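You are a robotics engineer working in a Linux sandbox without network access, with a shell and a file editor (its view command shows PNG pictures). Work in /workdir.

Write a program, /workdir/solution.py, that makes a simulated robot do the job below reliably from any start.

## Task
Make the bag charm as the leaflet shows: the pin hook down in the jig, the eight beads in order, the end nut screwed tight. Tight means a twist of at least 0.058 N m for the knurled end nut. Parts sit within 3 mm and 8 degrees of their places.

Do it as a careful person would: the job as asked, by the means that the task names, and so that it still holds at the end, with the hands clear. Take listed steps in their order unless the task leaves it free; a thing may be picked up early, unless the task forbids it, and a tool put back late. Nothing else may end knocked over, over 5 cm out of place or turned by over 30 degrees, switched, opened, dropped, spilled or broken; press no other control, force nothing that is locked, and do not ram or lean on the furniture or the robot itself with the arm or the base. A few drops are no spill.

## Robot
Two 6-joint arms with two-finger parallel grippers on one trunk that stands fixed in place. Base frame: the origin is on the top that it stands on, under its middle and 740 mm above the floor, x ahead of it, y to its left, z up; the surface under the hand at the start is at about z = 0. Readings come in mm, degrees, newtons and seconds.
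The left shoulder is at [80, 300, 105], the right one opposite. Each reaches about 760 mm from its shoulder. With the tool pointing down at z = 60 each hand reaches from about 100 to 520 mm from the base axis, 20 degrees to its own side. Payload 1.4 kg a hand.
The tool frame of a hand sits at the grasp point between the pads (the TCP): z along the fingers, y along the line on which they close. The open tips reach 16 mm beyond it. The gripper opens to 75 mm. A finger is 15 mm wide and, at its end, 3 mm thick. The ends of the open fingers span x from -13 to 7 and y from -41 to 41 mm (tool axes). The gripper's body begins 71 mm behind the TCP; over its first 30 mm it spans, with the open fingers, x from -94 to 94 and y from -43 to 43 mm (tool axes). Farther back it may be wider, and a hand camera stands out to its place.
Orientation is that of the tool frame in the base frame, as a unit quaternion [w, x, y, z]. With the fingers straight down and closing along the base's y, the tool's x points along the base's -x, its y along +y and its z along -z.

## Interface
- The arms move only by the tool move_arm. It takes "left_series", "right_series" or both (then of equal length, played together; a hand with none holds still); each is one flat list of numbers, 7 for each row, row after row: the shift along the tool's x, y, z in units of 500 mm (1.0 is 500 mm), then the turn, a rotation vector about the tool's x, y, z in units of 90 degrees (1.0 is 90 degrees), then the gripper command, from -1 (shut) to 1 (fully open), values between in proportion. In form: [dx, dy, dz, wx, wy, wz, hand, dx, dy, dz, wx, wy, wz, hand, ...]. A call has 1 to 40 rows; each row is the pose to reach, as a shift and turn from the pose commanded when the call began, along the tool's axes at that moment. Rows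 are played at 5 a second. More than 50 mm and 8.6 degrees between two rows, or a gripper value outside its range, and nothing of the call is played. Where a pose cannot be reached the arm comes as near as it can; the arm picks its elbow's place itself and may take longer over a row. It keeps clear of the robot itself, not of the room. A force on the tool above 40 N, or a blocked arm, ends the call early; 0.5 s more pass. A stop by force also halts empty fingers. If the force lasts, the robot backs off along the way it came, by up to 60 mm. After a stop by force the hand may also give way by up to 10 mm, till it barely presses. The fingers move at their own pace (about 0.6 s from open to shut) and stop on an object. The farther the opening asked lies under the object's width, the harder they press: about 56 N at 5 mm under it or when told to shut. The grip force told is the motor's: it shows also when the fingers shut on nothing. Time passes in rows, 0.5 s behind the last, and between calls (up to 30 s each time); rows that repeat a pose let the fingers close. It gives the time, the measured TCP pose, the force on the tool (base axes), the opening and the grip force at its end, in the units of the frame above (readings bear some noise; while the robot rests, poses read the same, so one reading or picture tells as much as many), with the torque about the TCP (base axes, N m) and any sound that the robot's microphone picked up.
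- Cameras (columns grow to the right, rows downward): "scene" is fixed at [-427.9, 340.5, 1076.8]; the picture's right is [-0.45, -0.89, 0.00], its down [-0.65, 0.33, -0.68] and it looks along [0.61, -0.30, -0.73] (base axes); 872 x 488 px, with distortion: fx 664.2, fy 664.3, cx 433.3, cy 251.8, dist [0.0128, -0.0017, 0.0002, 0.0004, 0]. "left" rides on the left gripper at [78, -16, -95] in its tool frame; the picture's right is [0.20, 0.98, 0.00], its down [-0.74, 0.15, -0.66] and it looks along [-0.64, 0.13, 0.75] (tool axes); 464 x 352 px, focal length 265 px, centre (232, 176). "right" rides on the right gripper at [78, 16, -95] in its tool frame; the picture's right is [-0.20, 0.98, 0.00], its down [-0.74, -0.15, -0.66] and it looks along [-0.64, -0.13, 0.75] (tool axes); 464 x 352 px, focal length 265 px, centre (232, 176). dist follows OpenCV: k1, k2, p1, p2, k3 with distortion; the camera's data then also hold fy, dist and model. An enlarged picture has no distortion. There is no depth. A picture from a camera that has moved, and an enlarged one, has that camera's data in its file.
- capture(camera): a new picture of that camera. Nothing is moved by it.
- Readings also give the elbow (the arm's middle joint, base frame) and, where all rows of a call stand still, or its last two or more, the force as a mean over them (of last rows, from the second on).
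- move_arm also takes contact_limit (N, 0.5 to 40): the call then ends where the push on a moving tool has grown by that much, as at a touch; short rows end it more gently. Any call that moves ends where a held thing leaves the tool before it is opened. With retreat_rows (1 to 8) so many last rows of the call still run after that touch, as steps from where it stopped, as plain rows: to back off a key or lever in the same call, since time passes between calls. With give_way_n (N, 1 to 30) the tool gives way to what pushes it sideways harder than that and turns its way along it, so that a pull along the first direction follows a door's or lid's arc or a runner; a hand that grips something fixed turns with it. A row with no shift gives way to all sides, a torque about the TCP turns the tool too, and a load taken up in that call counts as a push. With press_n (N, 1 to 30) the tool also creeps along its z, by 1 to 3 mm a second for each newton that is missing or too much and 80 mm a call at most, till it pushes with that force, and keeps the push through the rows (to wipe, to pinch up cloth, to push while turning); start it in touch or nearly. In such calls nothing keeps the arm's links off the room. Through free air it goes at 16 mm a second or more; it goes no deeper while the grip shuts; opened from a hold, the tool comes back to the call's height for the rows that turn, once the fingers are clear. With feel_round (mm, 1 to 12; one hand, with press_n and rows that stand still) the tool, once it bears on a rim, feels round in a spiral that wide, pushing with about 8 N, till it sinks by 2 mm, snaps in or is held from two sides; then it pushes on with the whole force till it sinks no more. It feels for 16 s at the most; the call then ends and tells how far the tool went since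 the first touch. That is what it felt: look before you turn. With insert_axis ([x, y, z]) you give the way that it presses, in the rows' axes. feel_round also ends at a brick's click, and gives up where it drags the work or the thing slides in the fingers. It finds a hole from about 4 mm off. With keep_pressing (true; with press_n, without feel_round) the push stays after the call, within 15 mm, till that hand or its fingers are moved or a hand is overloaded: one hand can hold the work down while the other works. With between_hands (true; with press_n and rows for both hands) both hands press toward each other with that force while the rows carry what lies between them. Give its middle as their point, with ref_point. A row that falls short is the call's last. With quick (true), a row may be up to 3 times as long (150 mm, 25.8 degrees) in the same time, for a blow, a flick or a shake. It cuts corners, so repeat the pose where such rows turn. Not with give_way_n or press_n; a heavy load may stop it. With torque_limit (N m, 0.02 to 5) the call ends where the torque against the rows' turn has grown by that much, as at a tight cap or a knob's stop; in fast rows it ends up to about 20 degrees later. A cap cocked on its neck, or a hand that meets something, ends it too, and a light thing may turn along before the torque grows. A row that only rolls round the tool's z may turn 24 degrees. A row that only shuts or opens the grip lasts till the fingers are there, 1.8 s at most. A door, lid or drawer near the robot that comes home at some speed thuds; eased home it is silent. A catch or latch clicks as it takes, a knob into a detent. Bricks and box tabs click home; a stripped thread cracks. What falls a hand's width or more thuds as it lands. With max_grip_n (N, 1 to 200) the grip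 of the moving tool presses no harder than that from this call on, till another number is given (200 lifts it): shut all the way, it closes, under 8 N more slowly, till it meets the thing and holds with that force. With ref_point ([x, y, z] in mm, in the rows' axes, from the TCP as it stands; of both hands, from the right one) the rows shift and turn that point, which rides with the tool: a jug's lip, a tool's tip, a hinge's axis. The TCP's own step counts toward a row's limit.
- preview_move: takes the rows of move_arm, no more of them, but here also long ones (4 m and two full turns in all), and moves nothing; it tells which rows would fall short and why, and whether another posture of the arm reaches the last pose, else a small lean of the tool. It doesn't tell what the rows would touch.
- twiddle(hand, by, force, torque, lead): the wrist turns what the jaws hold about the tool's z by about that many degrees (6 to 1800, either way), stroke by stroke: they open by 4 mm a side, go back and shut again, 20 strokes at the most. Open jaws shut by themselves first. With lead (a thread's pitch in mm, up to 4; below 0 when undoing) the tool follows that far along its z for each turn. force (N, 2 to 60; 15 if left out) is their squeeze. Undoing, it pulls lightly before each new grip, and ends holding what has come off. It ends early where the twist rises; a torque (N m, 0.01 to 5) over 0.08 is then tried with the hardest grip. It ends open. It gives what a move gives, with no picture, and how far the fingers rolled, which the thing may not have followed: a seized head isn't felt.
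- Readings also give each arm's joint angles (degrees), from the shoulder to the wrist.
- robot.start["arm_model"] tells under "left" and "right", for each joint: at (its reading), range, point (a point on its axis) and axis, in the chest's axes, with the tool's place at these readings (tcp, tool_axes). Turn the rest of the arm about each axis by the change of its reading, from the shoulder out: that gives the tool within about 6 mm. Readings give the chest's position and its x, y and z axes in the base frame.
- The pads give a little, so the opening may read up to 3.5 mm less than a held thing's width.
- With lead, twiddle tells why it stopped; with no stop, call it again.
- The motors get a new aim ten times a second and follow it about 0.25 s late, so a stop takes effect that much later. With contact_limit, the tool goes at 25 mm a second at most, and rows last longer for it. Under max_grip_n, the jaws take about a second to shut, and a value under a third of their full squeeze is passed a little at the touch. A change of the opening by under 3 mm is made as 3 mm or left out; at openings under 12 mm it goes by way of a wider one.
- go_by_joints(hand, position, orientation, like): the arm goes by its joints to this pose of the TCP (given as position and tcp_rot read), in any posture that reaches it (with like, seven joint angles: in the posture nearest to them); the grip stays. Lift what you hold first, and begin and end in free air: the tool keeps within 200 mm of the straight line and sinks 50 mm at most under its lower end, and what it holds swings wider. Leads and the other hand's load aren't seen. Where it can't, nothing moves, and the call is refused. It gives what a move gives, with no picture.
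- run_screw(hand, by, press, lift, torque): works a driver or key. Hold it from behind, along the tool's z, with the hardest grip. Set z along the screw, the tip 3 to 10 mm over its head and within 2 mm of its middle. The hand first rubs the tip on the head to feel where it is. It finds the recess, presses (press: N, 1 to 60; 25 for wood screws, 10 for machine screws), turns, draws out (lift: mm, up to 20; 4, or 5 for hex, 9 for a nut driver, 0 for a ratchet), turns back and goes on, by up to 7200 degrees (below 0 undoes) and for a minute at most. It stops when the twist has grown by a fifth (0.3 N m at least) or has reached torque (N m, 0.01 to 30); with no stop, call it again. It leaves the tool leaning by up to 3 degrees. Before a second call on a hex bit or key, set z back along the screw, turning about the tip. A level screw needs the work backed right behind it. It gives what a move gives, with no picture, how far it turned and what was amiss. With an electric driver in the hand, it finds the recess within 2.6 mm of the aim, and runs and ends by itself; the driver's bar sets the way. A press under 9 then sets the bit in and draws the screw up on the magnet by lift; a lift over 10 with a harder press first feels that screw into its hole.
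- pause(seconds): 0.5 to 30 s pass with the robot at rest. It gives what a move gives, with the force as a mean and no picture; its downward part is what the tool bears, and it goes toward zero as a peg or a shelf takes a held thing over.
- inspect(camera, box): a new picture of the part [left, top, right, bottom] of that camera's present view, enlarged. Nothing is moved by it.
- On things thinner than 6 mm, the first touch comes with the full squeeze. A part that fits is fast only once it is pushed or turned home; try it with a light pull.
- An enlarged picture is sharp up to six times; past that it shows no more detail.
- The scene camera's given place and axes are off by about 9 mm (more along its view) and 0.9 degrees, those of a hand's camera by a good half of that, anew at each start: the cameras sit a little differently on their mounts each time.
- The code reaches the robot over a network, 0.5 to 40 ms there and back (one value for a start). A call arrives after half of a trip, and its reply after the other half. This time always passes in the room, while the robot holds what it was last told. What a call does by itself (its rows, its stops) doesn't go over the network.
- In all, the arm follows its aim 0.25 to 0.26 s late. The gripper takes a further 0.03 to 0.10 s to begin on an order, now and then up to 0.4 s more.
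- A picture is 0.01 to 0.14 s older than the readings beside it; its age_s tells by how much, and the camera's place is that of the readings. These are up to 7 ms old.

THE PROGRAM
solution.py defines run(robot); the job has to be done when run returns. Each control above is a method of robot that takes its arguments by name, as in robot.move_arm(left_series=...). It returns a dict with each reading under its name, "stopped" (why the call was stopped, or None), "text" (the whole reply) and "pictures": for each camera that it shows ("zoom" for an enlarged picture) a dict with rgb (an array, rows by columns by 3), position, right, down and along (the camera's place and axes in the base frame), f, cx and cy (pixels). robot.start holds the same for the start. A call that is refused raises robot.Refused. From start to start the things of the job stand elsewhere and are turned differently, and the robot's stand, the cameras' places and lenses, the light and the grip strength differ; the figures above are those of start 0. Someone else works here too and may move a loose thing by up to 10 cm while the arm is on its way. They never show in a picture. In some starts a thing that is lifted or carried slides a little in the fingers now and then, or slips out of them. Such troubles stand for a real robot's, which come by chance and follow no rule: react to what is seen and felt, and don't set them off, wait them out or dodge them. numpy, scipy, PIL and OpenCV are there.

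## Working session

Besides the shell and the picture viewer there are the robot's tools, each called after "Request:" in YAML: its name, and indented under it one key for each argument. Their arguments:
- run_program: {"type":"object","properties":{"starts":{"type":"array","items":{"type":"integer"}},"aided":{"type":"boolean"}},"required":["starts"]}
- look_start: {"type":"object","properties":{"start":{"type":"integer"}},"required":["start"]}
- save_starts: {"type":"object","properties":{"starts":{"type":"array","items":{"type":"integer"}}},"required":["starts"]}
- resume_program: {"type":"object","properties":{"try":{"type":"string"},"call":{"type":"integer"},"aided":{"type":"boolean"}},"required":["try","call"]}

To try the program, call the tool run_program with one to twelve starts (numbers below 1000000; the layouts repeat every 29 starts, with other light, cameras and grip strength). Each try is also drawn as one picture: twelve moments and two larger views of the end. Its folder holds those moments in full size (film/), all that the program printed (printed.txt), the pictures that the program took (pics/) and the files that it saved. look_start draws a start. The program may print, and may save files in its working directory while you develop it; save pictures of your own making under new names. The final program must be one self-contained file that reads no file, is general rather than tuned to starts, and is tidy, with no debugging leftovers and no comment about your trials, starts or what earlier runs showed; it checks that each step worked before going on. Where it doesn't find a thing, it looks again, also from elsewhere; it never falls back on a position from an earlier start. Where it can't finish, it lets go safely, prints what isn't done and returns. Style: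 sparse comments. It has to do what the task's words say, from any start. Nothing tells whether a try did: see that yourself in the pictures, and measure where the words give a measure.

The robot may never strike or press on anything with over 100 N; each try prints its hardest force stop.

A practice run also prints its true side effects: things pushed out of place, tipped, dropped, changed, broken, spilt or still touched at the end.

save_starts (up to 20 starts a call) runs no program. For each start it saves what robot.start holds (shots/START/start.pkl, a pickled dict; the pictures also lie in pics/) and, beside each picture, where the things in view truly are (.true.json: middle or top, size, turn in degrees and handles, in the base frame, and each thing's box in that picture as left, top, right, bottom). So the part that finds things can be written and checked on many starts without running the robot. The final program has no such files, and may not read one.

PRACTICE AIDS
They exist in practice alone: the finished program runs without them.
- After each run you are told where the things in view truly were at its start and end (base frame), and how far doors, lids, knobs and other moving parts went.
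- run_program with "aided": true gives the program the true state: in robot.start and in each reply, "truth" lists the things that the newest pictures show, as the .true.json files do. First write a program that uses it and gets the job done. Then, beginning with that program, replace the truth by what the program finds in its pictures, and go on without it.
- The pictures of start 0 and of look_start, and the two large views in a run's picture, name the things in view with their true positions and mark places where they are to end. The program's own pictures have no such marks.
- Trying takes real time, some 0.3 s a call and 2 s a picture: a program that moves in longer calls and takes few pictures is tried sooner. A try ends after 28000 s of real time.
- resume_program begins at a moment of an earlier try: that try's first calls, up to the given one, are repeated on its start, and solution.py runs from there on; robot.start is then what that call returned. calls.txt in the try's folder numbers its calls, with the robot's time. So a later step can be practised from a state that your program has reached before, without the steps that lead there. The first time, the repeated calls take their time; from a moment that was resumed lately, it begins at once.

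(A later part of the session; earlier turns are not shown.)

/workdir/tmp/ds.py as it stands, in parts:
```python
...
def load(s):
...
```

```bash
cd /workdir; cat src/job.py
```

```text
# ---------------------------------------------------------------- handling

GRIP = 25
SLOT = Raised(JIG, -JIG_TOP)


def refit(bench, part, views):
    """Corrects a resting part's pose by the close-ups taken on the way to it."""
    kind, view = part.kind, views[-1]
    poses = [(part.p, spin(2, yaw * DEG) @ part.R) for yaw in (np.arange(-9, 10, 1.5) if kind is PIN else [0])]
    fit = search(view, kind.shape, poses, (12 if kind is PIN else 8) / len(views), [4, 4, 4, 0.03, 0.03, 0.03])
    if fit is None or fit.score < 0.2:
        raise Trouble(f"the {kind.name} part is not where it was")
    if unit(view.eye - fit.p)[2] < 0.3 and kind is not PIN:
        part.p = Fit(views[-1:], kind.shape, (fit.p, part.R), [8, 8, 8, 0.01, 0.01, 0.02]).p
    elif len(views) == 1 and kind is not PIN:
        part.p, part.R = settle(bench, view, kind, fit.pose)
    else:
        fit = Fit(views, kind.shape, fit.pose, [2, 2, 0.4, 0.01, 0.01, 0.02], prior=part.pose)
        part.p, part.R = fit.p, fit.R if kind is PIN else part.R


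def pull_off(bench, grasp, board, p, R):
    """Twists a held bead off its peg under a steady pull while the other hand, at this pose, holds the board down."""
    arm, helper, (place, axes) = grasp.arm, bench.other(grasp.arm), grasp.held()
    swings = spin(2, np.arange(-5, 6) * 7 * DEG) @ axes
    q, room = arm.reach(*grasp.tool(place + 8 * UP, swings))
    spans = ndimage.label((room > 2) & (bench.clearance(arm, q, grasp.opening, [helper, board]) > 0) | (np.arange(11) == 5))[0]
    span = np.flatnonzero(spans == spans[5])
    try:
        bench.travel(helper, helper.reach(p - 90 * R[:, 2], R)[0], 12.0, grip=0)
        helper.go(p, R, tries=2)
        helper.shift(-21 * UP, step=4.0)
        arm.set_grip(0, max_grip_n=200)
        for rise in np.arange(14, 44, 1.5):
            arm.line(*grasp.tool(place + rise * UP, axes), step=3.0)
            arm.play(arm.reach(*grasp.tool(place + rise * UP, swings[np.r_[span[span > 5], span[::-1], span[span <= 5]]]))[0])
            check_held(grasp)
            if rise > 17 and not arm.strayed(4.5):
                return
        raise Trouble("the bead does not come off its peg")
    except Trouble:
        arm.shift((place - grasp.held()[0] + 3 * UP) * UP, step=3.0)
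        release(bench, grasp, (place, axes))
        raise
    finally:
        helper.shift(21 * UP)
        helper.back_off(90)


def take(bench, grasp, board=None):
    """Picks a part up; from a board's peg if that board is given."""
    arm, part, prop = grasp.arm, grasp.part, board and propping(bench, grasp, board)
    p, R = grasp.tool(*part.pose)
    bench.travel(arm, arm.reach(p - LIFT * R[:, 2], R)[0], grip=grasp.opening)
    views = []
    for back in (15, 0):
        views.append(bench.close_up(arm, *((part.at(15), 50) if part.kind is PIN else (part.p, 24))))
        refit(bench, part, views)
        p, R = grasp.tool(*part.pose)
        arm.go(p - back * R[:, 2], R)
    arm.set_grip(0, max_grip_n=GRIP)
    if not grasp.holds():
        arm.set_grip(grasp.opening)
        arm.back_off(RETREAT)
        raise Trouble(f"the fingers did not shut on the {part.kind.name} part")
    grasp.note(*part.pose)
    grasp.home, bench.grasp = arm.pose, grasp
    bench.remove(part)
    if prop:
        pull_off(bench, grasp, board, *prop[1:])
    if arm.may_shift(lift_from(arm, p)):
        arm.shift(lift_from(arm, p))
    else:
        arm.back_off(LIFT)
    check_held(grasp)


def check_held(grasp):
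    if not grasp.holds():
        raise Trouble(f"the {grasp.part.kind.name} part is not in the fingers")


def release(bench, grasp, pose):
    arm, part = grasp.arm, grasp.part
    arm.set_grip(grasp.width + 10)
    arm.load, (part.p, part.R) = arm.load[:0], pose
    bench.remove(part)
    bench.add(part)
    arm.back_off(RETREAT)


def carry(bench, grasp, goal):
    """Takes the held part to the first place of its goal; gives the axes and the last place."""
    found = goal(grasp)
    if found is None:
        raise Trouble(f"the {grasp.part.kind.name} part sits badly in the fingers")
    _, R, first, last = found
    way = first - grasp.held()[0]
    if norm(way[:2]) < 20 and way[2] > 0:
        grasp.arm.shift(way[2] * UP)
    bench.travel(grasp.arm, grasp.arm.reach(*grasp.tool(first, R))[0], 15.0)
    check_held(grasp)
    return R, last


def put_down(bench, grasp, goal):
    R, place = carry(bench, grasp, goal)
    grasp.bring(place, R, tries=2)
    release(bench, grasp, (place, R))
    bench.grasp = None


def watches(bench, arm, target):
    eye, axes = arm.camera_pose(arm.joints)
    return (norm(target - eye) < 460 and angle_between(target - eye, axes[:, 2]) < 35 * DEG
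            and bench.sight(eye, target, [bench.other(arm)], bench.charm(), 12.0) > 0.05)


def anchored_view(bench, camera, middle, radius, shape, pose):
    """A close-up, slid so that a thing at rest shows where it is known to be; None if that is not seen."""
    view = bench.close_up(camera, middle, radius)
    spread = [8, 8, 3, 0.003, 0.003, 0.003] if shape is SLOT else [8, 8, 0.1, 0.003, 0.003, 0.02]
    for reach in (4.5, 10):
        fit = search(view, shape, [pose], reach, spread, axes_along(unit(pose[0] - view.eye)), grain=0.3)
        if fit and fit.score > 0.48:
            break
    if fit is None or fit.score < 0.25 or (shape is SLOT and fit.one_sided > 0.87):
        return None
    view.slide(pose[0] - fit.p)
    return view


def spot_held(view, grasp, shape, guesses, swung=True):
    """Fits the held part near one of these poses; it may have slid and swung between the pads."""
    arm, pads, closing = grasp.arm, grasp.pads, grasp.arm.pose[1][:, 1]
    plane = (pads + view.eye - arm.camera_pose(arm.joints)[0], closing) if view.camera is arm else None
    for reach, swings in ((7, [0]), (12, np.arange(-32, 33, 8) if swung else [0])):
        turns = [turn(swing * DEG * closing) for swing in swings]
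        poses = [(pads + swing @ (place - pads), swing @ axes) for swing in turns for place, axes in guesses]
        fit = search(view, shape, poses, reach, [5, 5, 5] + [0.08 if swung else 0.03] * 3, grain=0.3, count=4, plane=plane)
        if fit and fit.score > 0.45:
            break
    return fit if fit and fit.score > 0.27 and fit.evidence > 1 else None


def asideness(way, rays):
    return np.max([np.abs(np.sin(bearing(way) - bearing(ray))) for ray in rays] or [0], 0)


def measure(bench, grasp, middle, radius, anchor):
    """Sees the held part beside an anchor at rest in two views that agree, and notes its pose."""
    arm, observer, kind = grasp.arm, bench.other(grasp.arm), grasp.part.kind
    shape, pose, closing = SHANK if kind is PIN else kind.shape, grasp.held(), arm.pose[1][:, 1]
    sights, tried = [], []

    def merit(way):
        aside = asideness(way, [ray for _, _, ray in sights[:1]])
        behind_finger = np.maximum(np.abs(way @ closing) - 0.7, 0) * (kind is not PIN)
        repeated = sum(np.maximum(way @ other - 0.85, 0) for other in tried)
        return 3 * np.minimum(aside, 0.85) - 2 * np.abs(way[:, 2] - 0.3) - 8 * (behind_finger + repeated)

    check_held(grasp)
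    for attempt in range(7):
        camera = observer if attempt else arm
        if attempt > 1:
            bench.look(middle, merit, (190, 240, 300, 370, 440), bench.charm(), 12.0)
        elif attempt and not watches(bench, observer, middle):
            continue
        tried.append(unit(camera.camera_pose(camera.joints)[0] - middle))
        view = anchored_view(bench, camera, middle, radius, *anchor)
        fit = view and spot_held(view, grasp, shape, [pose] + [grasp.held()] * bool(sights), kind is PIN or not sights)
        if not fit or (kind is not PIN and fit.shown < 0.4 and attempt < 4):
            continue
        ray = unit(view.eye - fit.p)
        sights.append((view, fit, ray))
        pose = (fit if kind is PIN else max((fit for _, fit, _ in sights), key=lambda fit: fit.evidence)).pose
        for other_view, other_fit, other_ray in sights[:-1]:
            normal = np.cross(ray, other_ray)
            skew, apart = abs((fit.p - other_fit.p) @ unit(normal)), asideness(ray, [other_ray]) if attempt < 4 else norm(normal)
            if apart > 0.5 and skew < (3.0 if kind is PIN else 1.5) + 0.5 * max(attempt - 2, 0):
                views, p = [other_view, view], meeting_point([other_view.eye, view.eye], [other_ray, ray])
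                p, R = Fit(views, shape, (p, pose[1]), [2, 2, 2, 0.03, 0.03, 0.03], reach=0.9).pose
                if grasp.slip(p, R) < 12 + attempt:
                    grasp.note(p, rolled(views, (p, R)).R if kind is PIN else R)
                    return grasp.held()
    raise Trouble(f"the held {kind.name} part was not seen from two sides")


def beside_pin(bench, grasp):
    """Whether a camera shows the pin running past the held bead and not into it."""
    kind, (p, R) = grasp.part.kind, grasp.held()
    below = rod(-kind.height / 2 - 22, -kind.height / 2 - 2, 0.5)
    for arm in bench.arms.values():
        if arm is grasp.arm or watches(bench, arm, p):
            view = bench.close_up(arm, p - 10 * UP, 36)
            bead = spot_held(view, grasp, kind.shape, [(p, R)])
            wire = bead and search(view, below, [(bead.p, bench.pin.R)], 16, [5, 5, 5, 0.03, 0.03, 0.03], grain=0.3)
            if wire and wire.score > 0.5 and abs((wire.p - bead.p) @ unit(np.cross(UP, view.eye - p))) > 6:
                return True
    return False


def squared(kind, held, R):
    """The axes that a held part is to take: R, or for a round one the nearest with that axis."""
    if kind.square or kind is PIN:
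        return R
    return turn(np.cross(held[:, 2], R[:, 2])) @ held


def align(bench, grasp, goal, place, R, *what):
    """Brings the held part to a pose beside an anchor, by sight; gives its axes."""
    kind, off = grasp.part.kind, np.inf
    for attempt in range(7):
        R = squared(kind, grasp.held()[1], R)
        if norm(rotvec(R @ grasp.held()[1].T)) > 12 * DEG:
            R = carry(bench, grasp, goal)[0]
        grasp.bring(place, R)
        p, axes = measure(bench, grasp, *what)
        off = norm(across(p - place, R[:, 2])) + 0.25 * norm(rotvec(axes @ squared(kind, axes, R).T)) / DEG
        if off < 1.0 + 0.2 * attempt and abs((p - place) @ R[:, 2]) < 2:
            return squared(kind, axes, R)
    raise Trouble(f"the {kind.name} part stays {off:.1f} mm off its line")


def lower(grasp, places, R, step=3.0):
    """Takes the held part down through the places; tells whether nothing was in its way."""
    for place in places:
        grasp.bring(place, R, step=step, tries=1)
        if (grasp.held()[0] - place)[2] > 3.5:
            return False
    return True


def sweep(grasp, centre, yaw):
    """Turns the hand about the vertical through centre."""
    start = bearing((grasp.arm.aimed_pose[1] @ grasp.R)[:, 0])
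    angle = wrap(yaw - start)
    yaws = start + np.linspace(0, angle, int(abs(angle) / (8 * DEG)) + 2)
    grasp.arm.play(grasp.arm.reach(*grasp.tool(centre, spin(2, yaws)))[0])


# --------------------------------------------------------------- the charm

def charm_anchor(bench, height, depth):
    """The charm's shape from depth under a height upward, and its pose about that height."""
    pin, low = bench.pin, height - depth
    shapes = [Stack(levels)] if (levels := bench.levels(low)) else []
    if bench.charm()[-1].kind is not NUT:
        low = max(low, bench.stack_top())
        shapes += [Raised(POINT, PIN_TIP)] + [rod(low, PIN_TIP - 10, 0.5)] * bool(low < PIN_TIP - 12)
    return Raised(Group(*shapes), -height), (pin.at(height), pin.R)


def anchor_under(bench, kind, place):
    """The shape and pose of what shows of the charm just under a part at this place."""
    pin, middle = bench.pin, (place - bench.pin.p)[2]
    top = middle - kind.height / 2
    levels = [(shape, z) for shape, z in bench.levels(top - 24) if z < top]
    return Raised(Stack(levels + [(kind.shape, middle)], len(levels)), -top), (pin.at(top), pin.R)


def confirm(bench, part, least=0.25):
    """Whether a part shows in its place on the charm."""
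    kind, tried = part.kind, []
    middle, shape = (part.p + 15 * UP, SHANK) if kind is PIN else (part.p, kind.shape)
    anchor = anchor_under(bench, kind, part.p) if len(bench.charm()) > 2 else (SLOT, seat_of(bench, PIN))
    for arm in [*bench.arms.values(), None, None]:
        if arm is None:
            arm = bench.look(middle, lambda way: slanting(tried)(way) - 2 * way[:, 2], (240, 300), bench.charm(), 15.0)
        elif not watches(bench, arm, middle):
            continue
        tried.append(unit(arm.camera_pose(arm.joints)[0] - middle))
        view = anchored_view(bench, arm, middle, 36, *anchor)
        poses = upright_poses(kind, part.p) if kind.square else [part.pose]
        fit = view and search(view, shape, poses, 3, [1, 1, 0.1, 0.02, 0.02, 0.04], axes_along(tried[-1]), grain=0.3)
        if fit and fit.score > least and norm(fit.p - part.p) < (3.5 if kind is NUT else 2):
            return fit
    return None


def gauged_view(bench, arm, middle, radius):
    """A close-up whose camera is placed and turned by one of the jig; None if the jig does not show."""
    p, R = seat_of(bench, PIN)
    gauge = anchored_view(bench, arm, p - 12 * UP, 60, SLOT, (p, R))
    if gauge is None:
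        return None
    jig = Fit([gauge], SLOT, (p, R), [3, 3, 3, 0.03, 0.03, 0.03])
    view, swing = bench.close_up(arm, middle, radius), R @ jig.R.T
    view.slide(p + swing @ (gauge.eye - jig.p) - view.eye)
    view.axes = swing @ view.axes
    return view


def charm_views(bench, middle, radius):
    """Yields gauged close-ups of the charm from across the slot, each from another side."""
    slot, tried = bench.jig[1][:, 0], []

    def merit(way):
        return 3 * np.minimum(asideness(way, [slot]), 0.85) + slanting(tried)(way) - way[:, 2]

    for _ in range(4):
        arm = bench.look(bench.pin.at(55), merit, (300, 370), bench.charm(), 15.0, either=bool(tried))
        tried.append(unit(arm.camera_pose(arm.joints)[0] - bench.pin.p))
        view = gauged_view(bench, arm, middle, radius)
        if view:
            yield view


def stance(bench, allowed=1.8):
    """The pose of the pin, which can lean along the slot; None if it does not show.

    A tip that is farther off than allowed is looked at twice.
    """
    pin, shape, views = bench.pin, charm_anchor(bench, 0.0, 0.0)[0], []
    leans = turn(np.arange(-24, 25, 1.5)[:, None] * DEG * bench.jig[1][:, 1])
    poses = [(pin.p + 19 * (lean[:, 2] - UP), lean @ pin.R) for lean in leans]
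    for view in charm_views(bench, pin.at(70), 88):
        fit = search(view, shape, poses, 2, [1, 0.3, 0.4, 0.0003, 0.1, 0.02], bench.jig[1], grain=0.7, others=views)
        if fit and fit.score > 0.25:
            if views or norm((fit.p + PIN_TIP * fit.R[:, 2] - pin.p)[:2]) < allowed:
                return fit.pose
            views.append(view)
    return None


def nudge(bench, grasp, anchor, pose, wanted):
< truncated lines 330-358 >
...e")
            return
        bench.tight = bench.tight and abs(off) < 9 * DEG    # the nut may turn back with the cube
        nudge(bench, grasp, (shape, cube.pose), cube.pose, (cube.p, wanted))
    raise Trouble("the cube does not stay square")


def straighten(bench):
    """Stands the pin upright if it leans, and squares the cube on it."""
    pin, top = bench.pin, bench.charm()[-1]
    part = top if top.kind is NUT else pin
    height = (top.p - pin.p)[2] if top.kind is NUT else max(PIN_TIP - 12, bench.stack_top() + 8.5)
    for allowed in (1.8, 2.0, 2.3, 2.6):
        pose = stance(bench, allowed)
        if pose is None:
            raise Trouble("the pin does not show in the jig")
        p, R = pose
        if norm((p + PIN_TIP * R[:, 2] - pin.p)[:2]) < allowed:
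            cube = next((part for part in bench.charm() if part.kind.square), None)
            return cube and square_up(bench, cube)
        grasp, yaws = crown_grasp(bench, part, pin.at(height))
        crown = np.r_[p[:2], JIG_TOP] + height * R[:, 2]
        grasp.opening, upright = 36.0, spin(2, yaws[len(yaws) // 2])
        anchor = charm_anchor(bench, height, 35)[0], (crown, R)
        nudge(bench, grasp, anchor, (crown, axes_along(R[:, 2]) @ upright), (pin.at(height), upright))
    raise Trouble("the pin leans in the jig")


def nut_gap(bench, arm, expected):
    """The gap under the nut on the pin, as the arm's camera shows it; None if it does not."""
    top = bench.stack_top()
    place = bench.pin.at(top + expected + NUT.height / 2)
    view = anchored_view(bench, arm, place - 4 * UP, 26, *anchor_under(bench, NUT, place))
    fit = view and search(view, NUT.shape, [(place, bench.pin.R)], 7, [3, 3, 0.3, 0.03, 0.03, 0.03],
                          axes_along(unit(place - view.eye)), grain=0.3)
    if not fit or fit.score < 0.3:
        return None
    seen = meeting_point([view.eye, place], [unit(fit.p - view.eye), UP])
    return expected + (seen - place)[2] if norm((seen - place)[:2]) < 1.2 else None


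# ----------------------------------------------------------------- the job

NUT_RESTS = 4.2     # the gap under the nut before its thread takes
PITCH = 0.5
NUT_GRIP = 32       # N; at this squeeze the pads slip on the nut at well over twice the twist that counts as tight
WRIST_FRICTION, TIGHT_TWIST = 0.06, 0.11    # N m; the twist that is asked for is 0.058


def locate(bench, kind):
    """A loose part of this kind, just seen from near."""
    near = None
    for _ in range(4):
        loose = [part for part in bench.parts if part.kind is kind and not part.placed]
        part = max(loose, key=lambda part: abs(part.R[2, 2])) if loose and near is None else find_part(bench, kind, near)
        if examine(bench, part):
            return part
        near = part.p
        bench.remove(part)
    raise Trouble(f"a {kind.name} part was not found")


def restage(bench, part):
    """Puts an awkward part down anew, going nearer to the robot's own guard if there is no other way."""
    staging, board = onto_table(bench, part), pegged_to(bench, part)
    goal = (lambda grasp: staging(grasp) and propping(bench, grasp, board)) if board else staging
    for daring in (0.0, 12.0, 24.0, 40.0):
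        bench.daring = daring
        grasp = plan(bench, part, goal, anyhow=not board)
        if grasp:
            take(bench, grasp, board)
            return put_down(bench, grasp, staging)
        for arm in bench.arms.values():
            bench.park(arm)
    raise Trouble(f"the {part.kind.name} part cannot be reached")


def fetch(bench, kind, goal):
    """Picks a part up so that it can reach its goal."""
    for _ in range(5):
        bench.daring = 0.0
        if kind is PIN:
            find_pin(bench)
        part = bench.pin if kind is PIN else locate(bench, kind)
        grasp = not pegged_to(bench, part) and plan(bench, part, goal)
        if grasp:
            take(bench, grasp)
            return grasp
        restage(bench, part)
    raise Trouble(f"the {kind.name} part could not be set right")


def seat_of(bench, kind):
    """The pose of the next part on the charm."""
    if kind is PIN:
        return bench.jig[0] + JIG_TOP * UP, bench.jig[1]
    return bench.pin.at(bench.stack_top() + kind.height / 2 + (kind is NUT) * NUT_RESTS / 2), bench.pin.R


def leave(bench, grasp, pose):
    """Lets go of a part on the charm and checks that it is there."""
    release(bench, grasp, pose)
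    if not confirm(bench, grasp.part):
        raise Trouble(f"the {grasp.part.kind.name} part is not in its place")
    bench.grasp = None


def stand_pin(bench):
    goal = into_jig(bench)
    grasp = fetch(bench, PIN, goal)
    R, seat = carry(bench, grasp, goal)
    for _ in range(4):
        R = align(bench, grasp, goal, seat + (5 - HOOK_END) * UP, R, seat + 18 * UP, 36, (SLOT, seat_of(bench, PIN)))
        if lower(grasp, seat + np.array([[22], [15], [8], [-0.5]]) * UP, R):
            grasp.part.placed = True
            leave(bench, grasp, (seat, R))
            return straighten(bench)
    raise Trouble("the hook does not go into the slot")


def over_tip(bench, grasp, goal, R):
    """Lines the held part up just over the pin's tip; gives its axes."""
    pin, half = bench.pin, grasp.part.kind.height / 2
    for gap in (12, 10 if grasp.part.kind.square else 5):
        R = align(bench, grasp, goal, pin.at(PIN_TIP + gap + half), R, pin.at(PIN_TIP + 4), 30, charm_anchor(bench, PIN_TIP, 40))
    return R


def lift_off(bench, grasp):
    """Raises a part that is held at the jig until it is clear of the slot or the pin."""
    kind, p = grasp.part.kind, grasp.held()[0]
    clear = JIG_TOP + (8 - HOOK_END if kind is PIN else PIN_TIP + 15 + kind.height / 2)
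    if norm((p - bench.jig[0])[:2]) < 30 and p[2] < clear:
        grasp.arm.shift((clear - p[2]) * UP)


def thread(bench, kind):
    pin, (seat, _) = bench.pin, seat_of(bench, kind)
    goal = onto_pin(bench, kind, (seat - pin.p)[2] + 1)
    grasp = fetch(bench, kind, goal)
    R, last = carry(bench, grasp, goal)
    through = pin.at(PIN_TIP - min(8 + kind.height / 2, PIN_TIP - (seat - pin.p)[2] - 1))
    for _ in range(4):
        R = over_tip(bench, grasp, goal, R)
        if lower(grasp, [pin.at(PIN_TIP + kind.height / 2 - 6), through], R) and not beside_pin(bench, grasp):
            break
        lift_off(bench, grasp)
    else:
        raise Trouble(f"the {kind.name} bead does not go on the pin")
    grasp.part.placed = True
    bench.make_room(grasp.arm, grasp.arm.reach(*grasp.tool(np.linspace(through, last, 4), R))[0], 8)
    grasp.bring(last, R, step=6.0, tries=1)
    leave(bench, grasp, (seat, R))
    if kind.square:
        straighten(bench)


def start_nut(bench):
    """Sets the nut on the pin and gives it a first turn under a light push."""
    rest = bench.pin.at(bench.stack_top() + NUT_RESTS + NUT.height / 2)
    goal = onto_thread(bench, rest - 2 * UP)
    grasp = fetch(bench, NUT, goal)
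    arm, R = grasp.arm, carry(bench, grasp, goal)[0]
    for _ in range(4):
        R = over_tip(bench, grasp, goal, R)
        lower(grasp, [rest + 3 * UP, rest], R, 2.0)
        grasp.part.placed = True    # the thread may have caught, and lifting the nut would then pull the pin out
        gaps = (nut_gap(bench, camera, NUT_RESTS) for camera in (arm, bench.other(arm))
                if camera is arm or watches(bench, camera, rest))
        gap = next((gap for gap in gaps if gap is not None), NUT_RESTS)
        if gap < NUT_RESTS + 3:
            break
        grasp.part.placed = False
        lift_off(bench, grasp)
    else:
        raise Trouble("the nut does not go on the pin")
    p, axes = arm.aimed_pose
    centre, yaws = p + axes @ grasp.p - (gap - NUT_RESTS + 2) * UP, clear_turns(bench, grasp, rest - 2 * UP)
    if len(yaws):
        bench.make_room(arm, arm.reach(*grasp.tool(centre, spin(2, yaws)))[0], 10)
        sweep(grasp, centre, yaws[-1])
    leave(bench, grasp, seat_of(bench, NUT))
    straighten(bench)


def sound_out(bench, grasp, yaws):
    """Swings the open hand over the nut; gives where the seated nut's middle is for this arm, and the arm's sag."""
    arm, top, errors, sags = grasp.arm, bench.stack_top(), [], []
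    above = grasp.part.p + 22 * UP
    anchor = anchor_under(bench, NUT, grasp.part.p)
    bench.park(bench.other(arm), arm.reach(*grasp.tool(above, spin(2, yaws)))[0])
    bench.travel(arm, arm.reach(*grasp.tool(above, spin(2, yaws[-1])))[0], 12.0, grip=grasp.opening)
    for yaw in np.linspace(yaws[-1], yaws[0], 4):
        sweep(grasp, above, yaw)
        sags.append(arm.aimed_pose[0] - arm.pose[0])
        view = anchored_view(bench, arm, bench.pin.at(top), 28, *anchor)
        if view:
            seen = Fit([view], *anchor, [8, 8, 8, 0.02, 0.02, 0.02]).p
            errors.append(arm.camera_pose(arm.joints)[0] - view.eye + seen - anchor[1][0])
    if len(errors) < 3:
        raise Trouble("the top of the charm was not seen")
    return bench.pin.at(top + NUT.height / 2) + np.mean(errors, 0), np.mean(sags, 0)


def grip_nut(grasp, place, yaw):
    """Shuts the fingers on the nut alone, going higher where they meet the wider bead under it."""
    for rise in (0, 2, 4):
        grasp.bring(place + rise * UP, spin(2, yaw), step=6.0, tolerance=1.2, tries=2)
        grasp.arm.set_grip(0, max_grip_n=NUT_GRIP)
        if NUT.width - 4 < grasp.arm.opening < NUT.width + 0.5:
            return rise
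        grasp.arm.set_grip(grasp.opening)
    raise Trouble("the fingers do not shut on the nut")


def has_stalled(gaps, stride, turns):
    """Whether the nut has all but stopped sinking over so many turns; gaps has one entry, or None, for each stroke."""
    count = int(turns / stride) + 2
    seen = [(number, gap) for number, gap in enumerate(gaps[-count:]) if gap is not None]
    return len(gaps) >= count and len(seen) >= 0.8 * count and np.polyfit(*zip(*seen), 1)[0] > -0.3 * PITCH * stride


def screw(bench):
    """Runs the nut down stroke by stroke until it sits on the beads and the pads slip on it under a rise in twist."""
    nut = bench.charm()[-1]
    grasp, yaws = crown_grasp(bench, nut, nut.p)
    arm, (seated, sag) = grasp.arm, sound_out(bench, grasp, yaws)
    gap, stride = NUT_RESTS / 2, (yaws[0] - yaws[-1]) / (2 * np.pi)
    gaps, free, seating = [], [], [0.0] * 3
    for stroke in range(int(20 / stride)):
        gaps.append(nut_gap(bench, arm, gap))
        gap = gap if gaps[-1] is None else max(gaps[-1], 0.0)
        twist = np.mean(seating[-3:]) - np.median(free + [WRIST_FRICTION] * 2)
        if gap < 1.3 and has_stalled(gaps, stride, 1.0 if twist > TIGHT_TWIST else 4.0):
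            bench.tight, nut.p = True, bench.pin.at(bench.stack_top() + NUT.height / 2)
            return arm.shift(RETREAT * UP)
        if gaps[-4:] == [None] * 4 or has_stalled(gaps, stride, 5):
            break
        seated = seated + grip_nut(grasp, seated + gap * UP, yaws[0]) * UP / 2
        centre = seated + sag + gap * UP
        sweep(grasp, centre - min(2 + 0.2 * stroke, 4) * (gap > NUT_RESTS - 1) * UP, yaws[-1])
        (seating if gap < 1.3 else free).append(arm.twist(3 if gap < 1.3 else 1))
        arm.set_grip(grasp.opening)
        sweep(grasp, centre, yaws[0])
    raise Trouble("the nut does not run down the thread")


def let_go(bench):
    """Empties the hands and backs them off; a part that is not on the charm is put down."""
    grasp = bench.grasp
    if grasp and len(grasp.arm.load):
        arm, part = grasp.arm, grasp.part
        if part.placed or arm.opening < 0.8:
            return release(bench, grasp, grasp.held())
        grasp.width = arm.opening
        lift_off(bench, grasp)
        first, second = [onto_table(bench, part), back_home][::-1 if part.kind is PIN else 1]
        try:
            return put_down(bench, grasp, first)
        except Trouble:
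            check_held(grasp)
            return put_down(bench, grasp, second)
    for arm in bench.arms.values():
        if arm.grip < 20:
            arm.set_grip(30)
        if bench.clearance(arm, arm.joints) < 12:
            arm.back_off(25)


def recover(bench):
    """After a mishap: frees the hands, stands the pin upright and finds the part that was handled last."""
    let_go(bench)
    part = bench.grasp and bench.grasp.part
    there = None
    if part:
        bench.remove(part)
        if norm((part.p - bench.jig[0])[:2]) < 70:
            there = Pin(seat_of(bench, PIN)) if part.kind is PIN else Part(part.kind, seat_of(bench, part.kind))
            there.placed = True
            bench.add(there)
    try:
        for arm in bench.arms.values():
            bench.park(arm)
        if bench.charm() and (there is not bench.pin or stance(bench)):
            straighten(bench)
        if there and confirm(bench, there, 0.36):
            part = there = None
    finally:
        bench.remove(there)
    if part and part.kind is PIN:
        find_pin(bench, part.at(60) * [1, 1, 0])
    elif part:
        find_part(bench, part.kind, part.p * [1, 1, 0] + 10 * UP)
    bench.grasp = None


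def take_stock(bench):
    survey(bench)
    for kind in [KINDS[name] for name in ORDER] + [NUT]:
        if sum(part.kind is kind for part in bench.parts) < kind.count:
            hunt(bench, kind, bench.views, None, 3)


def steps_left(bench):
    """What is still to do, as names and actions."""
    steps = [("the pin", stand_pin)]
    steps += [(f"the {name} bead", lambda bench, name=name: thread(bench, KINDS[name])) for name in ORDER]
    steps += [("setting the nut on", start_nut)]
    first = [("finding the things", take_stock)] * (bench.clutter is None)
    return first + steps[len(bench.charm()):] + [("screwing the nut tight", screw)] * (not bench.tight)


def work(bench):
    """Does the steps in order and tries again after mishaps; gives the last mishap if it gives up."""
    mishaps, upset = [], False
    while True:
        steps = steps_left(bench)
        bench.setbacks = mishaps.count(len(steps))
        try:
            if upset:
                recover(bench)
                upset = False
            elif steps:
                steps[0][1](bench)
            else:
                straighten(bench)
                if bench.tight:
                    return None
                raise Trouble("the nut may have eased")
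        except Exception as mishap:
            upset = True
            mishaps.append(len(steps))
            if bench.setbacks >= 9 or len(mishaps) > 40:
                return mishap


def finish(bench):
    mishap = work(bench)
    for action in [let_go] * 2 * bool(mishap) + [lambda bench, arm=arm: bench.park(arm) for arm in bench.arms.values()]:
        try:
            action(bench)
        except Trouble as trouble:
            print("A hand could not be drawn back:", trouble)
    if mishap:
        print(f"Not done: {', '.join(name for name, _ in steps_left(bench)) or 'standing the pin upright'} ({mishap}).")
    else:
        print("The charm is made.")
```

```bash
cd /workdir; sed -n 328,362p src/job.py; cat src/full.py; cat tmp/show.py; ls runs 2>/dev/null | tail -8; ls
```

```text
def nudge(bench, grasp, anchor, pose, wanted):
    """Takes hold of a part of the charm that has this pose and sets it to the wanted one."""
    arm, (p, R) = grasp.arm, grasp.tool(*pose)
    bench.travel(arm, arm.reach(p - 30 * R[:, 2], R)[0], 12.0, grip=grasp.opening)
    arm.go(p, R, step=6.0)
    view = anchored_view(bench, arm, pose[0], 30, *anchor)
    error = arm.camera_pose(arm.joints)[0] - view.eye if view else 0
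    grasp.bring(pose[0] + error, pose[1])
    arm.set_grip(0, max_grip_n=GRIP)
    grasp.bring(wanted[0] + error, wanted[1], step=3.0, tries=2)
    arm.set_grip(grasp.opening)
    arm.back_off(RETREAT)


def square_up(bench, cube):
    """Turns the cube on the charm square to the jig, less what tightening will turn it."""
    wanted, allowed = (bench.jig[1], 4.0) if bench.tight else (bench.jig[1] @ spin(2, 2.5 * DEG), 2.5)
    shape = Stack([(part.kind.shape, (part.p - cube.p)[2]) for part in bench.charm() if part.p[2] >= cube.p[2]], 1)
    for attempt in range(4):
        fits = (search(view, shape, upright_poses(cube.kind, cube.p), 4, [2, 2, 0.4, 0.01, 0.01, 0.2], grain=0.3)
                for view in charm_views(bench, cube.p, 25))
        fit = next((fit for fit in fits if fit and fit.score > 0.25), None)
        if fit is None:
            raise Trouble("the cube does not show on the charm")
        off = wrap(bearing(fit.R[:, 0]) - bearing(wanted[:, 0]), np.pi / 2)
        cube.R = spin(2, off) @ wanted
        grasp = abs(off) > (allowed + 0.5 * attempt) * DEG and plan(bench, cube, lambda grasp: (slant_merit(grasp),))
        if not grasp:
            if abs(off) > 7 * DEG:
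                raise Trouble("there is no room to turn the cube")
            return
        bench.tight = bench.tight and abs(off) < 9 * DEG    # the nut may turn back with the cube
        nudge(bench, grasp, (shape, cube.pose), cube.pose, (cube.p, wanted))
    raise Trouble("the cube does not stay square")
trace_calls('hunt','find_part','find_pin','examine','examine_pin','plan','take','carry','put_down','measure','align','refit','confirm','lower','beside_pin','spot_held',
            'permitted','stance','straighten','nudge','square_up','grip_nut','handy_way','restage','nut_gap','sound_out','sweep','let_go','recover','crown_grasp','Bench.park')
_go=Arm.go
def logged_go(self,p,R=None,**k):
    r=_go(self,p,R,**k); say('      go',self.side,p.round(1),'err',(self.pose[0]-p).round(1),'F',self.reading[self.side+'_force'],'open',self.opening); return r
Arm.go=logged_go
def say_truth(b):
    if not TRUTH or b.jig is None: return
    b.robot.capture(camera='scene')
    say('TRUTH',' | '.join('%s %s y%.0f t%.0f'%(t['name'].split()[0],np.array(t['centre'],int),t['yaw'],t['tilt']) for t in sorted(TRUTH,key=lambda t:t['centre'][2]) if norm((t['centre']-b.jig[0])[:2])<25 and t['name'].split()[0] in('charm','purple','knurled')))
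def stepped(fn):
    def step(b,*a):
        say('STEP',fn.__name__,*map(brief,a))
        try: fn(b,*a)
        except Trouble as e: say('MISHAP',fn.__name__,e); raise
        except Exception as e: say('MISHAP BUG',traceback.format_exc()[-1200:]); raise
        finally: dump(b)
        if fn.__name__=='take_stock': say('jig',b.jig[0],bearing(b.jig[1][:,0])/DEG,'rest',b.rest and b.rest[0],' '.join(map(brief,b.parts)))
        say_truth(b); checkpoint(b,'%s%d'%(fn.__name__,len(b.charm())))
    return step
for n in ('take_stock','stand_pin','thread','start_nut','screw','recover'): globals()[n]=stepped(globals()[n])
_set_grip=Arm.set_grip
def logged_grip(self,o,**k):
    tw=lambda: self.reading[self.side+'_torque'][2]
    before=tw(); r=_set_grip(self,o,**k)
    if sys._getframe(1).f_code.co_name=='screw': say('      TWIST %.2f -> %.2f'%(before,tw()),' '.join('%s%.0f'%(t['name'][0],t['yaw']) for t in TRUTH if t['name'].split()[0] in('charm','purple','knurled')))
    if o==0: say('      shut',self.side,k.get('max_grip_n'),'->',self.opening)
    return r
Arm.set_grip=logged_grip
def run(robot):
    b=dev_bench(robot)
    try: finish(b)
    except Exception as e: say(traceback.format_exc()); print('FAILED',e)
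    import resource; say('END rss',resource.getrusage(0).ru_maxrss/1e3,'cpu',time.process_time())
    dump(b)
_twist=Arm.twist
def logged_twist(self,n):
    t=_twist(self,n); say('      MEAN %.2f (%d)'%(t,n)); return t
Arm.twist=logged_twist
_finish=finish
def finish(b):
    _finish(b); say_truth(b)
class OutOfTime(BaseException): pass
_getattr=Proxy.__getattr__
def capped(self,name):
    if time.time()-T0>globals().get('CAP',2700): say('MISHAP OUT OF TIME'); raise OutOfTime()
    return _getattr(self,name)
Proxy.__getattr__=capped
def run(robot):
    b=dev_bench(robot)
    try: globals().get('experiment',finish)(b)
    except (Exception,OutOfTime) as e: say(traceback.format_exc()[-1500:]); print('FAILED',e)
    import resource; say('END rss',resource.getrusage(0).ru_maxrss/1e3,'cpu',time.process_time())
    dump(b)
import sys,pickle,glob,cv2,numpy as np
def render(e,w=340):
    im=cv2.imdecode(e['png'],1)[...,::-1].copy(); k=w/im.shape[1]
    im=cv2.resize(im,None,fx=k,fy=k,interpolation=cv2.INTER_AREA); s=''
    for uv,score,_ in e['marks'].values():
        for u in (uv*k).astype(int): im[max(u[1],0):u[1]+1,max(u[0],0):u[0]+1]=(0,255,0)
        s+=' %.2f'%score
    cv2.putText(im,'%d %s %s%s'%(e['n'],e['side'][0],e['tag'][:10],s[:22]),(2,12),0,.42,(0,255,255),1)
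    out=np.zeros((int(w*352/464),w,3),np.uint8); h=min(len(out),len(im)); out[:h,:im.shape[1]]=im[:h,:w]; return out
def montage(ims,cols):
    while len(ims)%cols: ims.append(ims[0]*0)
    return np.vstack([np.hstack(ims[i:i+cols]) for i in range(0,len(ims),cols)])
if __name__=='__main__':
    ims=[];w=340
    for a in sys.argv[1:]:
        if a[0]=='w': w=int(a[1:])
        elif '_' in a: L=pickle.load(open(glob.glob('/workdir/runs/'+a.replace('_','_start'))[0]+'/log.pkl','rb'))['log']
        elif a[0].isalpha(): ims+=[render(e,w) for e in L if e['tag']==a]
        elif '-' in a: i,j=map(int,a.split('-')); ims+=[render(e,w) for e in L[i:j+1]]
        else: ims.append(render(L[int(a)],w))
    cv2.imwrite('/workdir/tmp/o.png',montage(ims,min(len(ims),1380//w)))
053_start329
053_start330
054_start408
054_start412
054_start413
054_start422
054_start423
054_start425
__pycache__
build.sh
out.txt
pics
runs
shots
solution.py
src
start0
tile.py
tmp
```

```bash
cd /workdir; cat src/dev.py; cat tmp/seg.sh tmp/chk.sh build.sh
```

```text
# ---- development helpers
import pickle, time, traceback, base64, zlib, sys, os
np.set_printoptions(precision=2, suppress=True, linewidth=200)
LOG = []
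OUT = open('out.txt', 'w', buffering=1)
T0 = time.time()
CALLS = [0]
def say(*a): print('%4.0f c%d' % (time.time() - T0, CALLS[0]), *a, file=OUT)
def caller(skip=('make_view', 'logged_view', 'zoom', 'close_up', 'capture', '<listcomp>', '<genexpr>', 'caller')):
    f = sys._getframe(1)
    while f.f_code.co_name in skip: f = f.f_back
    return f.f_code.co_name
_make_view = Bench.make_view
def logged_view(self, camera, picture):
    v = _make_view(self, camera, picture); tag = caller()
    v.entry = dict(tag=tag, side=v.camera.side, png=cv2.imencode('.jpg' if tag == 'gather_views' else '.png', v.rgb)[1], f=v.f, centre=v.centre, joints=v.joints, table=v.table, call=CALLS[0],
                   hands=[(a.side, q, o) for a, q, o in v.hands], marks={}, n=len(LOG))
    LOG.append(v.entry); return v
Bench.make_view = logged_view
def mark(views, shape, fit):
    for v in views:
        if hasattr(v, 'entry'):
            uv = seen_edges(v, shape, fit.pose)[1]; old = v.entry['marks'].get(id(shape))
            if old is None or len(views) > 1 or fit.evidence >= old[2]: v.entry['marks'][id(shape)] = (uv.astype(np.float32), fit.score, fit.evidence if len(views) == 1 else 1e9)
_fit = Fit.__init__
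def logged_fit(self, views, shape, *a, **k):
    _fit(self, views, shape, *a, **k); mark(views, shape, self)
Fit.__init__ = logged_fit
def state(b):
    return dict(errors=[c.errors for c in b.cameras], leaflet=b.leaflet, doubt=b.leaflet_doubt, boards=b.boards, jig=b.jig, rest=b.rest, more=dict(clutter=b.clutter, tight=b.tight), tables=b.tables,
                parts=[(p.kind.name, p.p, p.R) for p in b.parts], flags=[{k: v for k, v in vars(p).items() if k not in ('kind', 'p', 'R')} for p in b.parts],
                pin=None if b.pin is None else b.pin.pose, pinflags=None if b.pin is None else {k: v for k, v in vars(b.pin).items() if k not in ('kind', 'p', 'R')},
                arms={s: (a.aim, a.grip, a.reading and {k: v for k, v in a.reading.items() if k not in ('pictures', 'truth')}) for s, a in b.arms.items()}, call=CALLS[0])
POINTS = []
def checkpoint(b, name): POINTS.append((name, pickle.loads(pickle.dumps(state(b))))); say('checkpoint', name)
def dump(b, **k):
    pickle.dump(dict(log=LOG, start={k: v for k, v in b.robot.start.items() if k != 'truth'}, state=state(b), points=POINTS, **k), open('log.pkl', 'wb'))
TRUTH = []
class Proxy:
    def __init__(self, robot, start=None):
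        self.real, self.start, self.Refused = robot, start or robot.start, robot.Refused
    def __getattr__(self, name):
        def call(**k):
            CALLS[0] += 1
            r = getattr(self.real, name)(**k)
            if r.get('truth'): TRUTH[:] = r['truth']
            odd = [l for l in r.get('text', '').split('\n') if l.strip() and not l.startswith(('time', 'left_', 'right_', 'chest', 'left joints', 'right joints'))]
            if odd and name not in ('inspect', 'capture', 'preview_move'):
                say('   TEXT', name, ' | '.join(odd)[:500])
                if 'left_position' in r and ('reach' in r['text'] or 'leant' in r['text']): say('     AT', [(s, r[s + '_position'], r[s + '_tcp_rot']) for s in SIDE])
            return r
        return call
def brief(x):
    if isinstance(x, Part): return '%s@%s z%s' % (x.kind.name if x.kind else 'pin', x.p.round(1), x.R[:, 2].round(2))
    if isinstance(x, Kind): return x.name
    if isinstance(x, Arm): return x.side
    if isinstance(x, Fit): return 'fit(%s z%s s%.2f e%.0f sh%.2f)' % (x.p.round(1), x.R[:, 2].round(2), x.score, x.evidence, x.shown)
    if isinstance(x, View): return 'v%d' % x.entry['n'] if hasattr(x, 'entry') else 'view'
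    if isinstance(x, np.ndarray): return str(x.round(2)) if x.size < 8 else 'arr'
    if isinstance(x, (str, bool, int, type(None))): return str(x)
    if isinstance(x, float): return '%.2f' % x
    if isinstance(x, (list, tuple)): return '(' + ','.join(map(brief, x[:4])) + ')' if len(x) < 5 else '[%d]' % len(x)
    if type(x).__name__ == 'Grasp': return 'grasp(%s hp%s axis%s open%.0f)' % (x.arm.side, x.p.round(1), x.R[:, 2].round(2), x.opening)
    return ''
DEPTH = [0]
def trace_calls(*names):
    def wrap_(fn):
        def traced(*a, **k):
            DEPTH[0] += 1; pad = ' ' * DEPTH[0]; head = fn.__name__ + '(' + ' '.join(filter(None, map(brief, a))) + ')'
            try: r = fn(*a, **k); say(pad + head, '->', brief(r)); return r
            except Trouble as e: say(pad + head, 'TROUBLE', e); raise
            except Exception as e: say(pad + head, 'TROUBLE BUG', traceback.format_exc()[-900:]); raise
            finally: DEPTH[0] -= 1
        return traced
    for n in names:
        if '.' in n: c, m = n.split('.'); setattr(globals()[c], m, wrap_(getattr(globals()[c], m)))
        else: globals()[n] = wrap_(globals()[n])
STRAYS = []
_play = Arm.play
def logged_play(self, joints, *a, **k):
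    why = _play(self, joints, *a, **k); p, R = self.read_pose()
    off, ang = norm(p - self.aim[0]), norm(rotvec(R.T @ self.aim[1])) / DEG
    if (off > 8 or ang > 2.5) and STRAYS.append(0) is None and len(STRAYS) < 12: say('   STRAYED %s %.1f mm %.1f deg rows %d' % (self.side, off, ang, len(joints)), self.joints / DEG, self.aimed_joints / DEG)
    return why
Arm.play = logged_play
def restore(b, S):
    for c, e in zip(b.cameras, S['errors']): c.errors = e
    b.leaflet, b.leaflet_doubt, b.boards, b.jig, b.rest, b.tables = [S[k] for k in ('leaflet', 'doubt', 'boards', 'jig', 'rest', 'tables')]
    b.parts = [Part(KINDS[k], (p, R)) for k, p, R in S['parts']]
    for p, f in zip(b.parts, S['flags']): vars(p).update(f)
    b.pin = None if S['pin'] is None else Pin(S['pin'])
    if b.pin: vars(b.pin).update(S['pinflags'])
    for s, a in b.arms.items(): a.aim, a.grip, a.reading = S['arms'][s]
    vars(b).update(S.get('more', {}))
def dev_bench(robot):
    if 'RESUME' not in globals(): return Bench(Proxy(robot))
    D = pickle.loads(zlib.decompress(base64.b64decode(RESUME)))
    for p in D['start']['pictures'].values(): p['rgb'] = np.zeros(p['rgb'], np.uint8)
    b = Bench(Proxy(robot, D['start'])); restore(b, D['state']); CALLS[0] = D['state']['call']
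    for a in b.arms.values():
        a.reading = robot.start if 'left_position' in robot.start else a.reading
        if a.strayed(6): a.aim = a.read_pose()
    return b
#!/bin/bash
# seg.sh run start c0 c1 [width]
awk -v a=$3 -v b=$4 '$2 ~ /^c/ {c=substr($2,2)+0; if (c>=a && c<=b) print}' /workdir/runs/$1_start$2/out.txt | grep -v "spot_held\|stops so far: [0-9]*, the hardest at [0-9]* N$" | sed -e 's/  */ /g; s/\[ /[/g; s/ \]/]/g' | cut -c1-${5:-200}
#!/bin/bash
for d in /workdir/runs/$1_start*; do echo == ${d##*/} L$(( ${d##*start} % 29 )) $(tail -1 $d/out.txt) restage $(grep -c "restage(" $d/out.txt) nudge $(grep -c "nudge(" $d/out.txt) strokes $(grep -c "MEAN" $d/out.txt); grep -E "MISHAP|TEXT" $d/out.txt | grep -vE "click|TEXT pause|twist" | cut -c1-${2:-170} | head -${3:-8}; grep TRUTH $d/out.txt | tail -1 | cut -c1-150; grep MEAN $d/out.txt | awk '{printf "%s ",$4}'; echo; done
#!/bin/bash
# build.sh out extra...
out=$1; shift
cat $(for m in kin world arm vision shapes calib scene survey find plan job; do [ -f src/$m.py ] && echo src/$m.py; done) "$@" > $out
```

```bash
cd /workdir; export OMP_NUM_THREADS=1 OPENBLAS_NUM_THREADS=1; cd tmp; python - <<'E'
import pickle,glob
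L=pickle.load(open('/workdir/runs/054_start412/log.pkl','rb'))['log']
print([(e['n'],e['call'],e['side']) for e in L if e['tag']=='beside_pin'])
E
cd ..; grep -h "beside_pin" runs/05[234]_start*/out.txt | awk '{print $NF}' | sort | uniq -c; grep -l "beside_pin.*True" runs/0[345]*/out.txt
```

```text
[(173, 264, 'left'), (174, 265, 'right'), (183, 301, 'left'), (196, 348, 'left'), (207, 391, 'right'), (223, 440, 'right'), (238, 489, 'left'), (239, 490, 'right'), (254, 535, 'left'), (267, 583, 'left'), (274, 599, 'left'), (279, 611, 'left'), (290, 636, 'left'), (307, 707, 'left'), (308, 708, 'right')]
    142 False
      6 True
runs/032_start180/out.txt
runs/054_start412/out.txt
runs/054_start425/out.txt
```

```bash
cd /workdir; export OMP_NUM_THREADS=1 OPENBLAS_NUM_THREADS=1; python tmp/show.py w450 054_412 267 274 279 290 307 308; grep -n "beside_pin.*True" runs/054_start425/out.txt runs/032_start180/out.txt | cut -c1-200
```

```text
runs/054_start425/out.txt:346: 708 c566  beside_pin(grasp(left hp[ 1.   2.7 15.9] axis[-0.65 -0.01 -0.76] open34)) -> True
runs/054_start425/out.txt:361: 724 c578  beside_pin(grasp(left hp[ 1.3  1.2 15.5] axis[-0.64 -0.   -0.77] open34)) -> True
runs/032_start180/out.txt:373: 695 c544  beside_pin(grasp(left hp[ 1.6  1.9 16.2] axis[-0.58 -0.03 -0.81] open34)) -> True
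```

View /workdir/tmp/o.png

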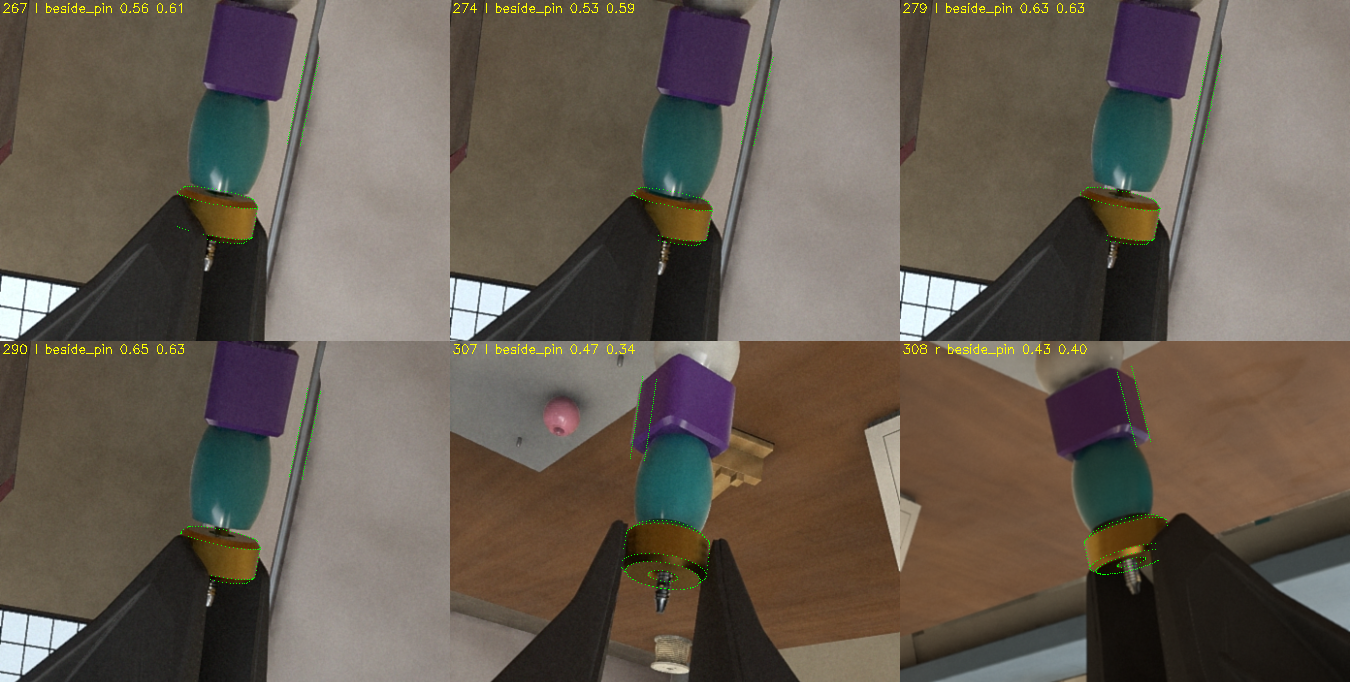

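```bash
cd /workdir; export OMP_NUM_THREADS=1 OPENBLAS_NUM_THREADS=1; cd tmp; python - <<'E'
import pickle,glob
for r in ('054_start425','032_start180'):
  try:
    L=pickle.load(open('/workdir/runs/%s/log.pkl'%r,'rb'))['log']
    print([(e['n'],e['call'],e['side']) for e in L if e['tag']=='beside_pin'])
  except Exception as e: print(e)
E
cd ..; python tmp/show.py w270 054_425 beside_pin 2>&1 | tail -1; sed -i "s/elif '_' in a: L=/elif '_' in a and a[0].isdigit(): L=/" tmp/show.py; python tmp/show.py w270 054_425 beside_pin
```

```text
[(160, 239, 'left'), (161, 240, 'right'), (172, 278, 'left'), (183, 319, 'left'), (198, 361, 'left'), (209, 401, 'left'), (227, 453, 'left'), (228, 454, 'right'), (252, 527, 'left'), (263, 566, 'left'), (268, 578, 'left'), (277, 596, 'left'), (278, 597, 'right')]
[(136, 206, 'left'), (137, 207, 'right'), (152, 249, 'left'), (174, 308, 'left'), (185, 344, 'left'), (194, 374, 'right'), (217, 437, 'left'), (218, 438, 'right'), (236, 498, 'left'), (253, 543, 'left'), (254, 544, 'right'), (263, 561, 'left'), (264, 562, 'right')]
IndexError: list index out of range
```

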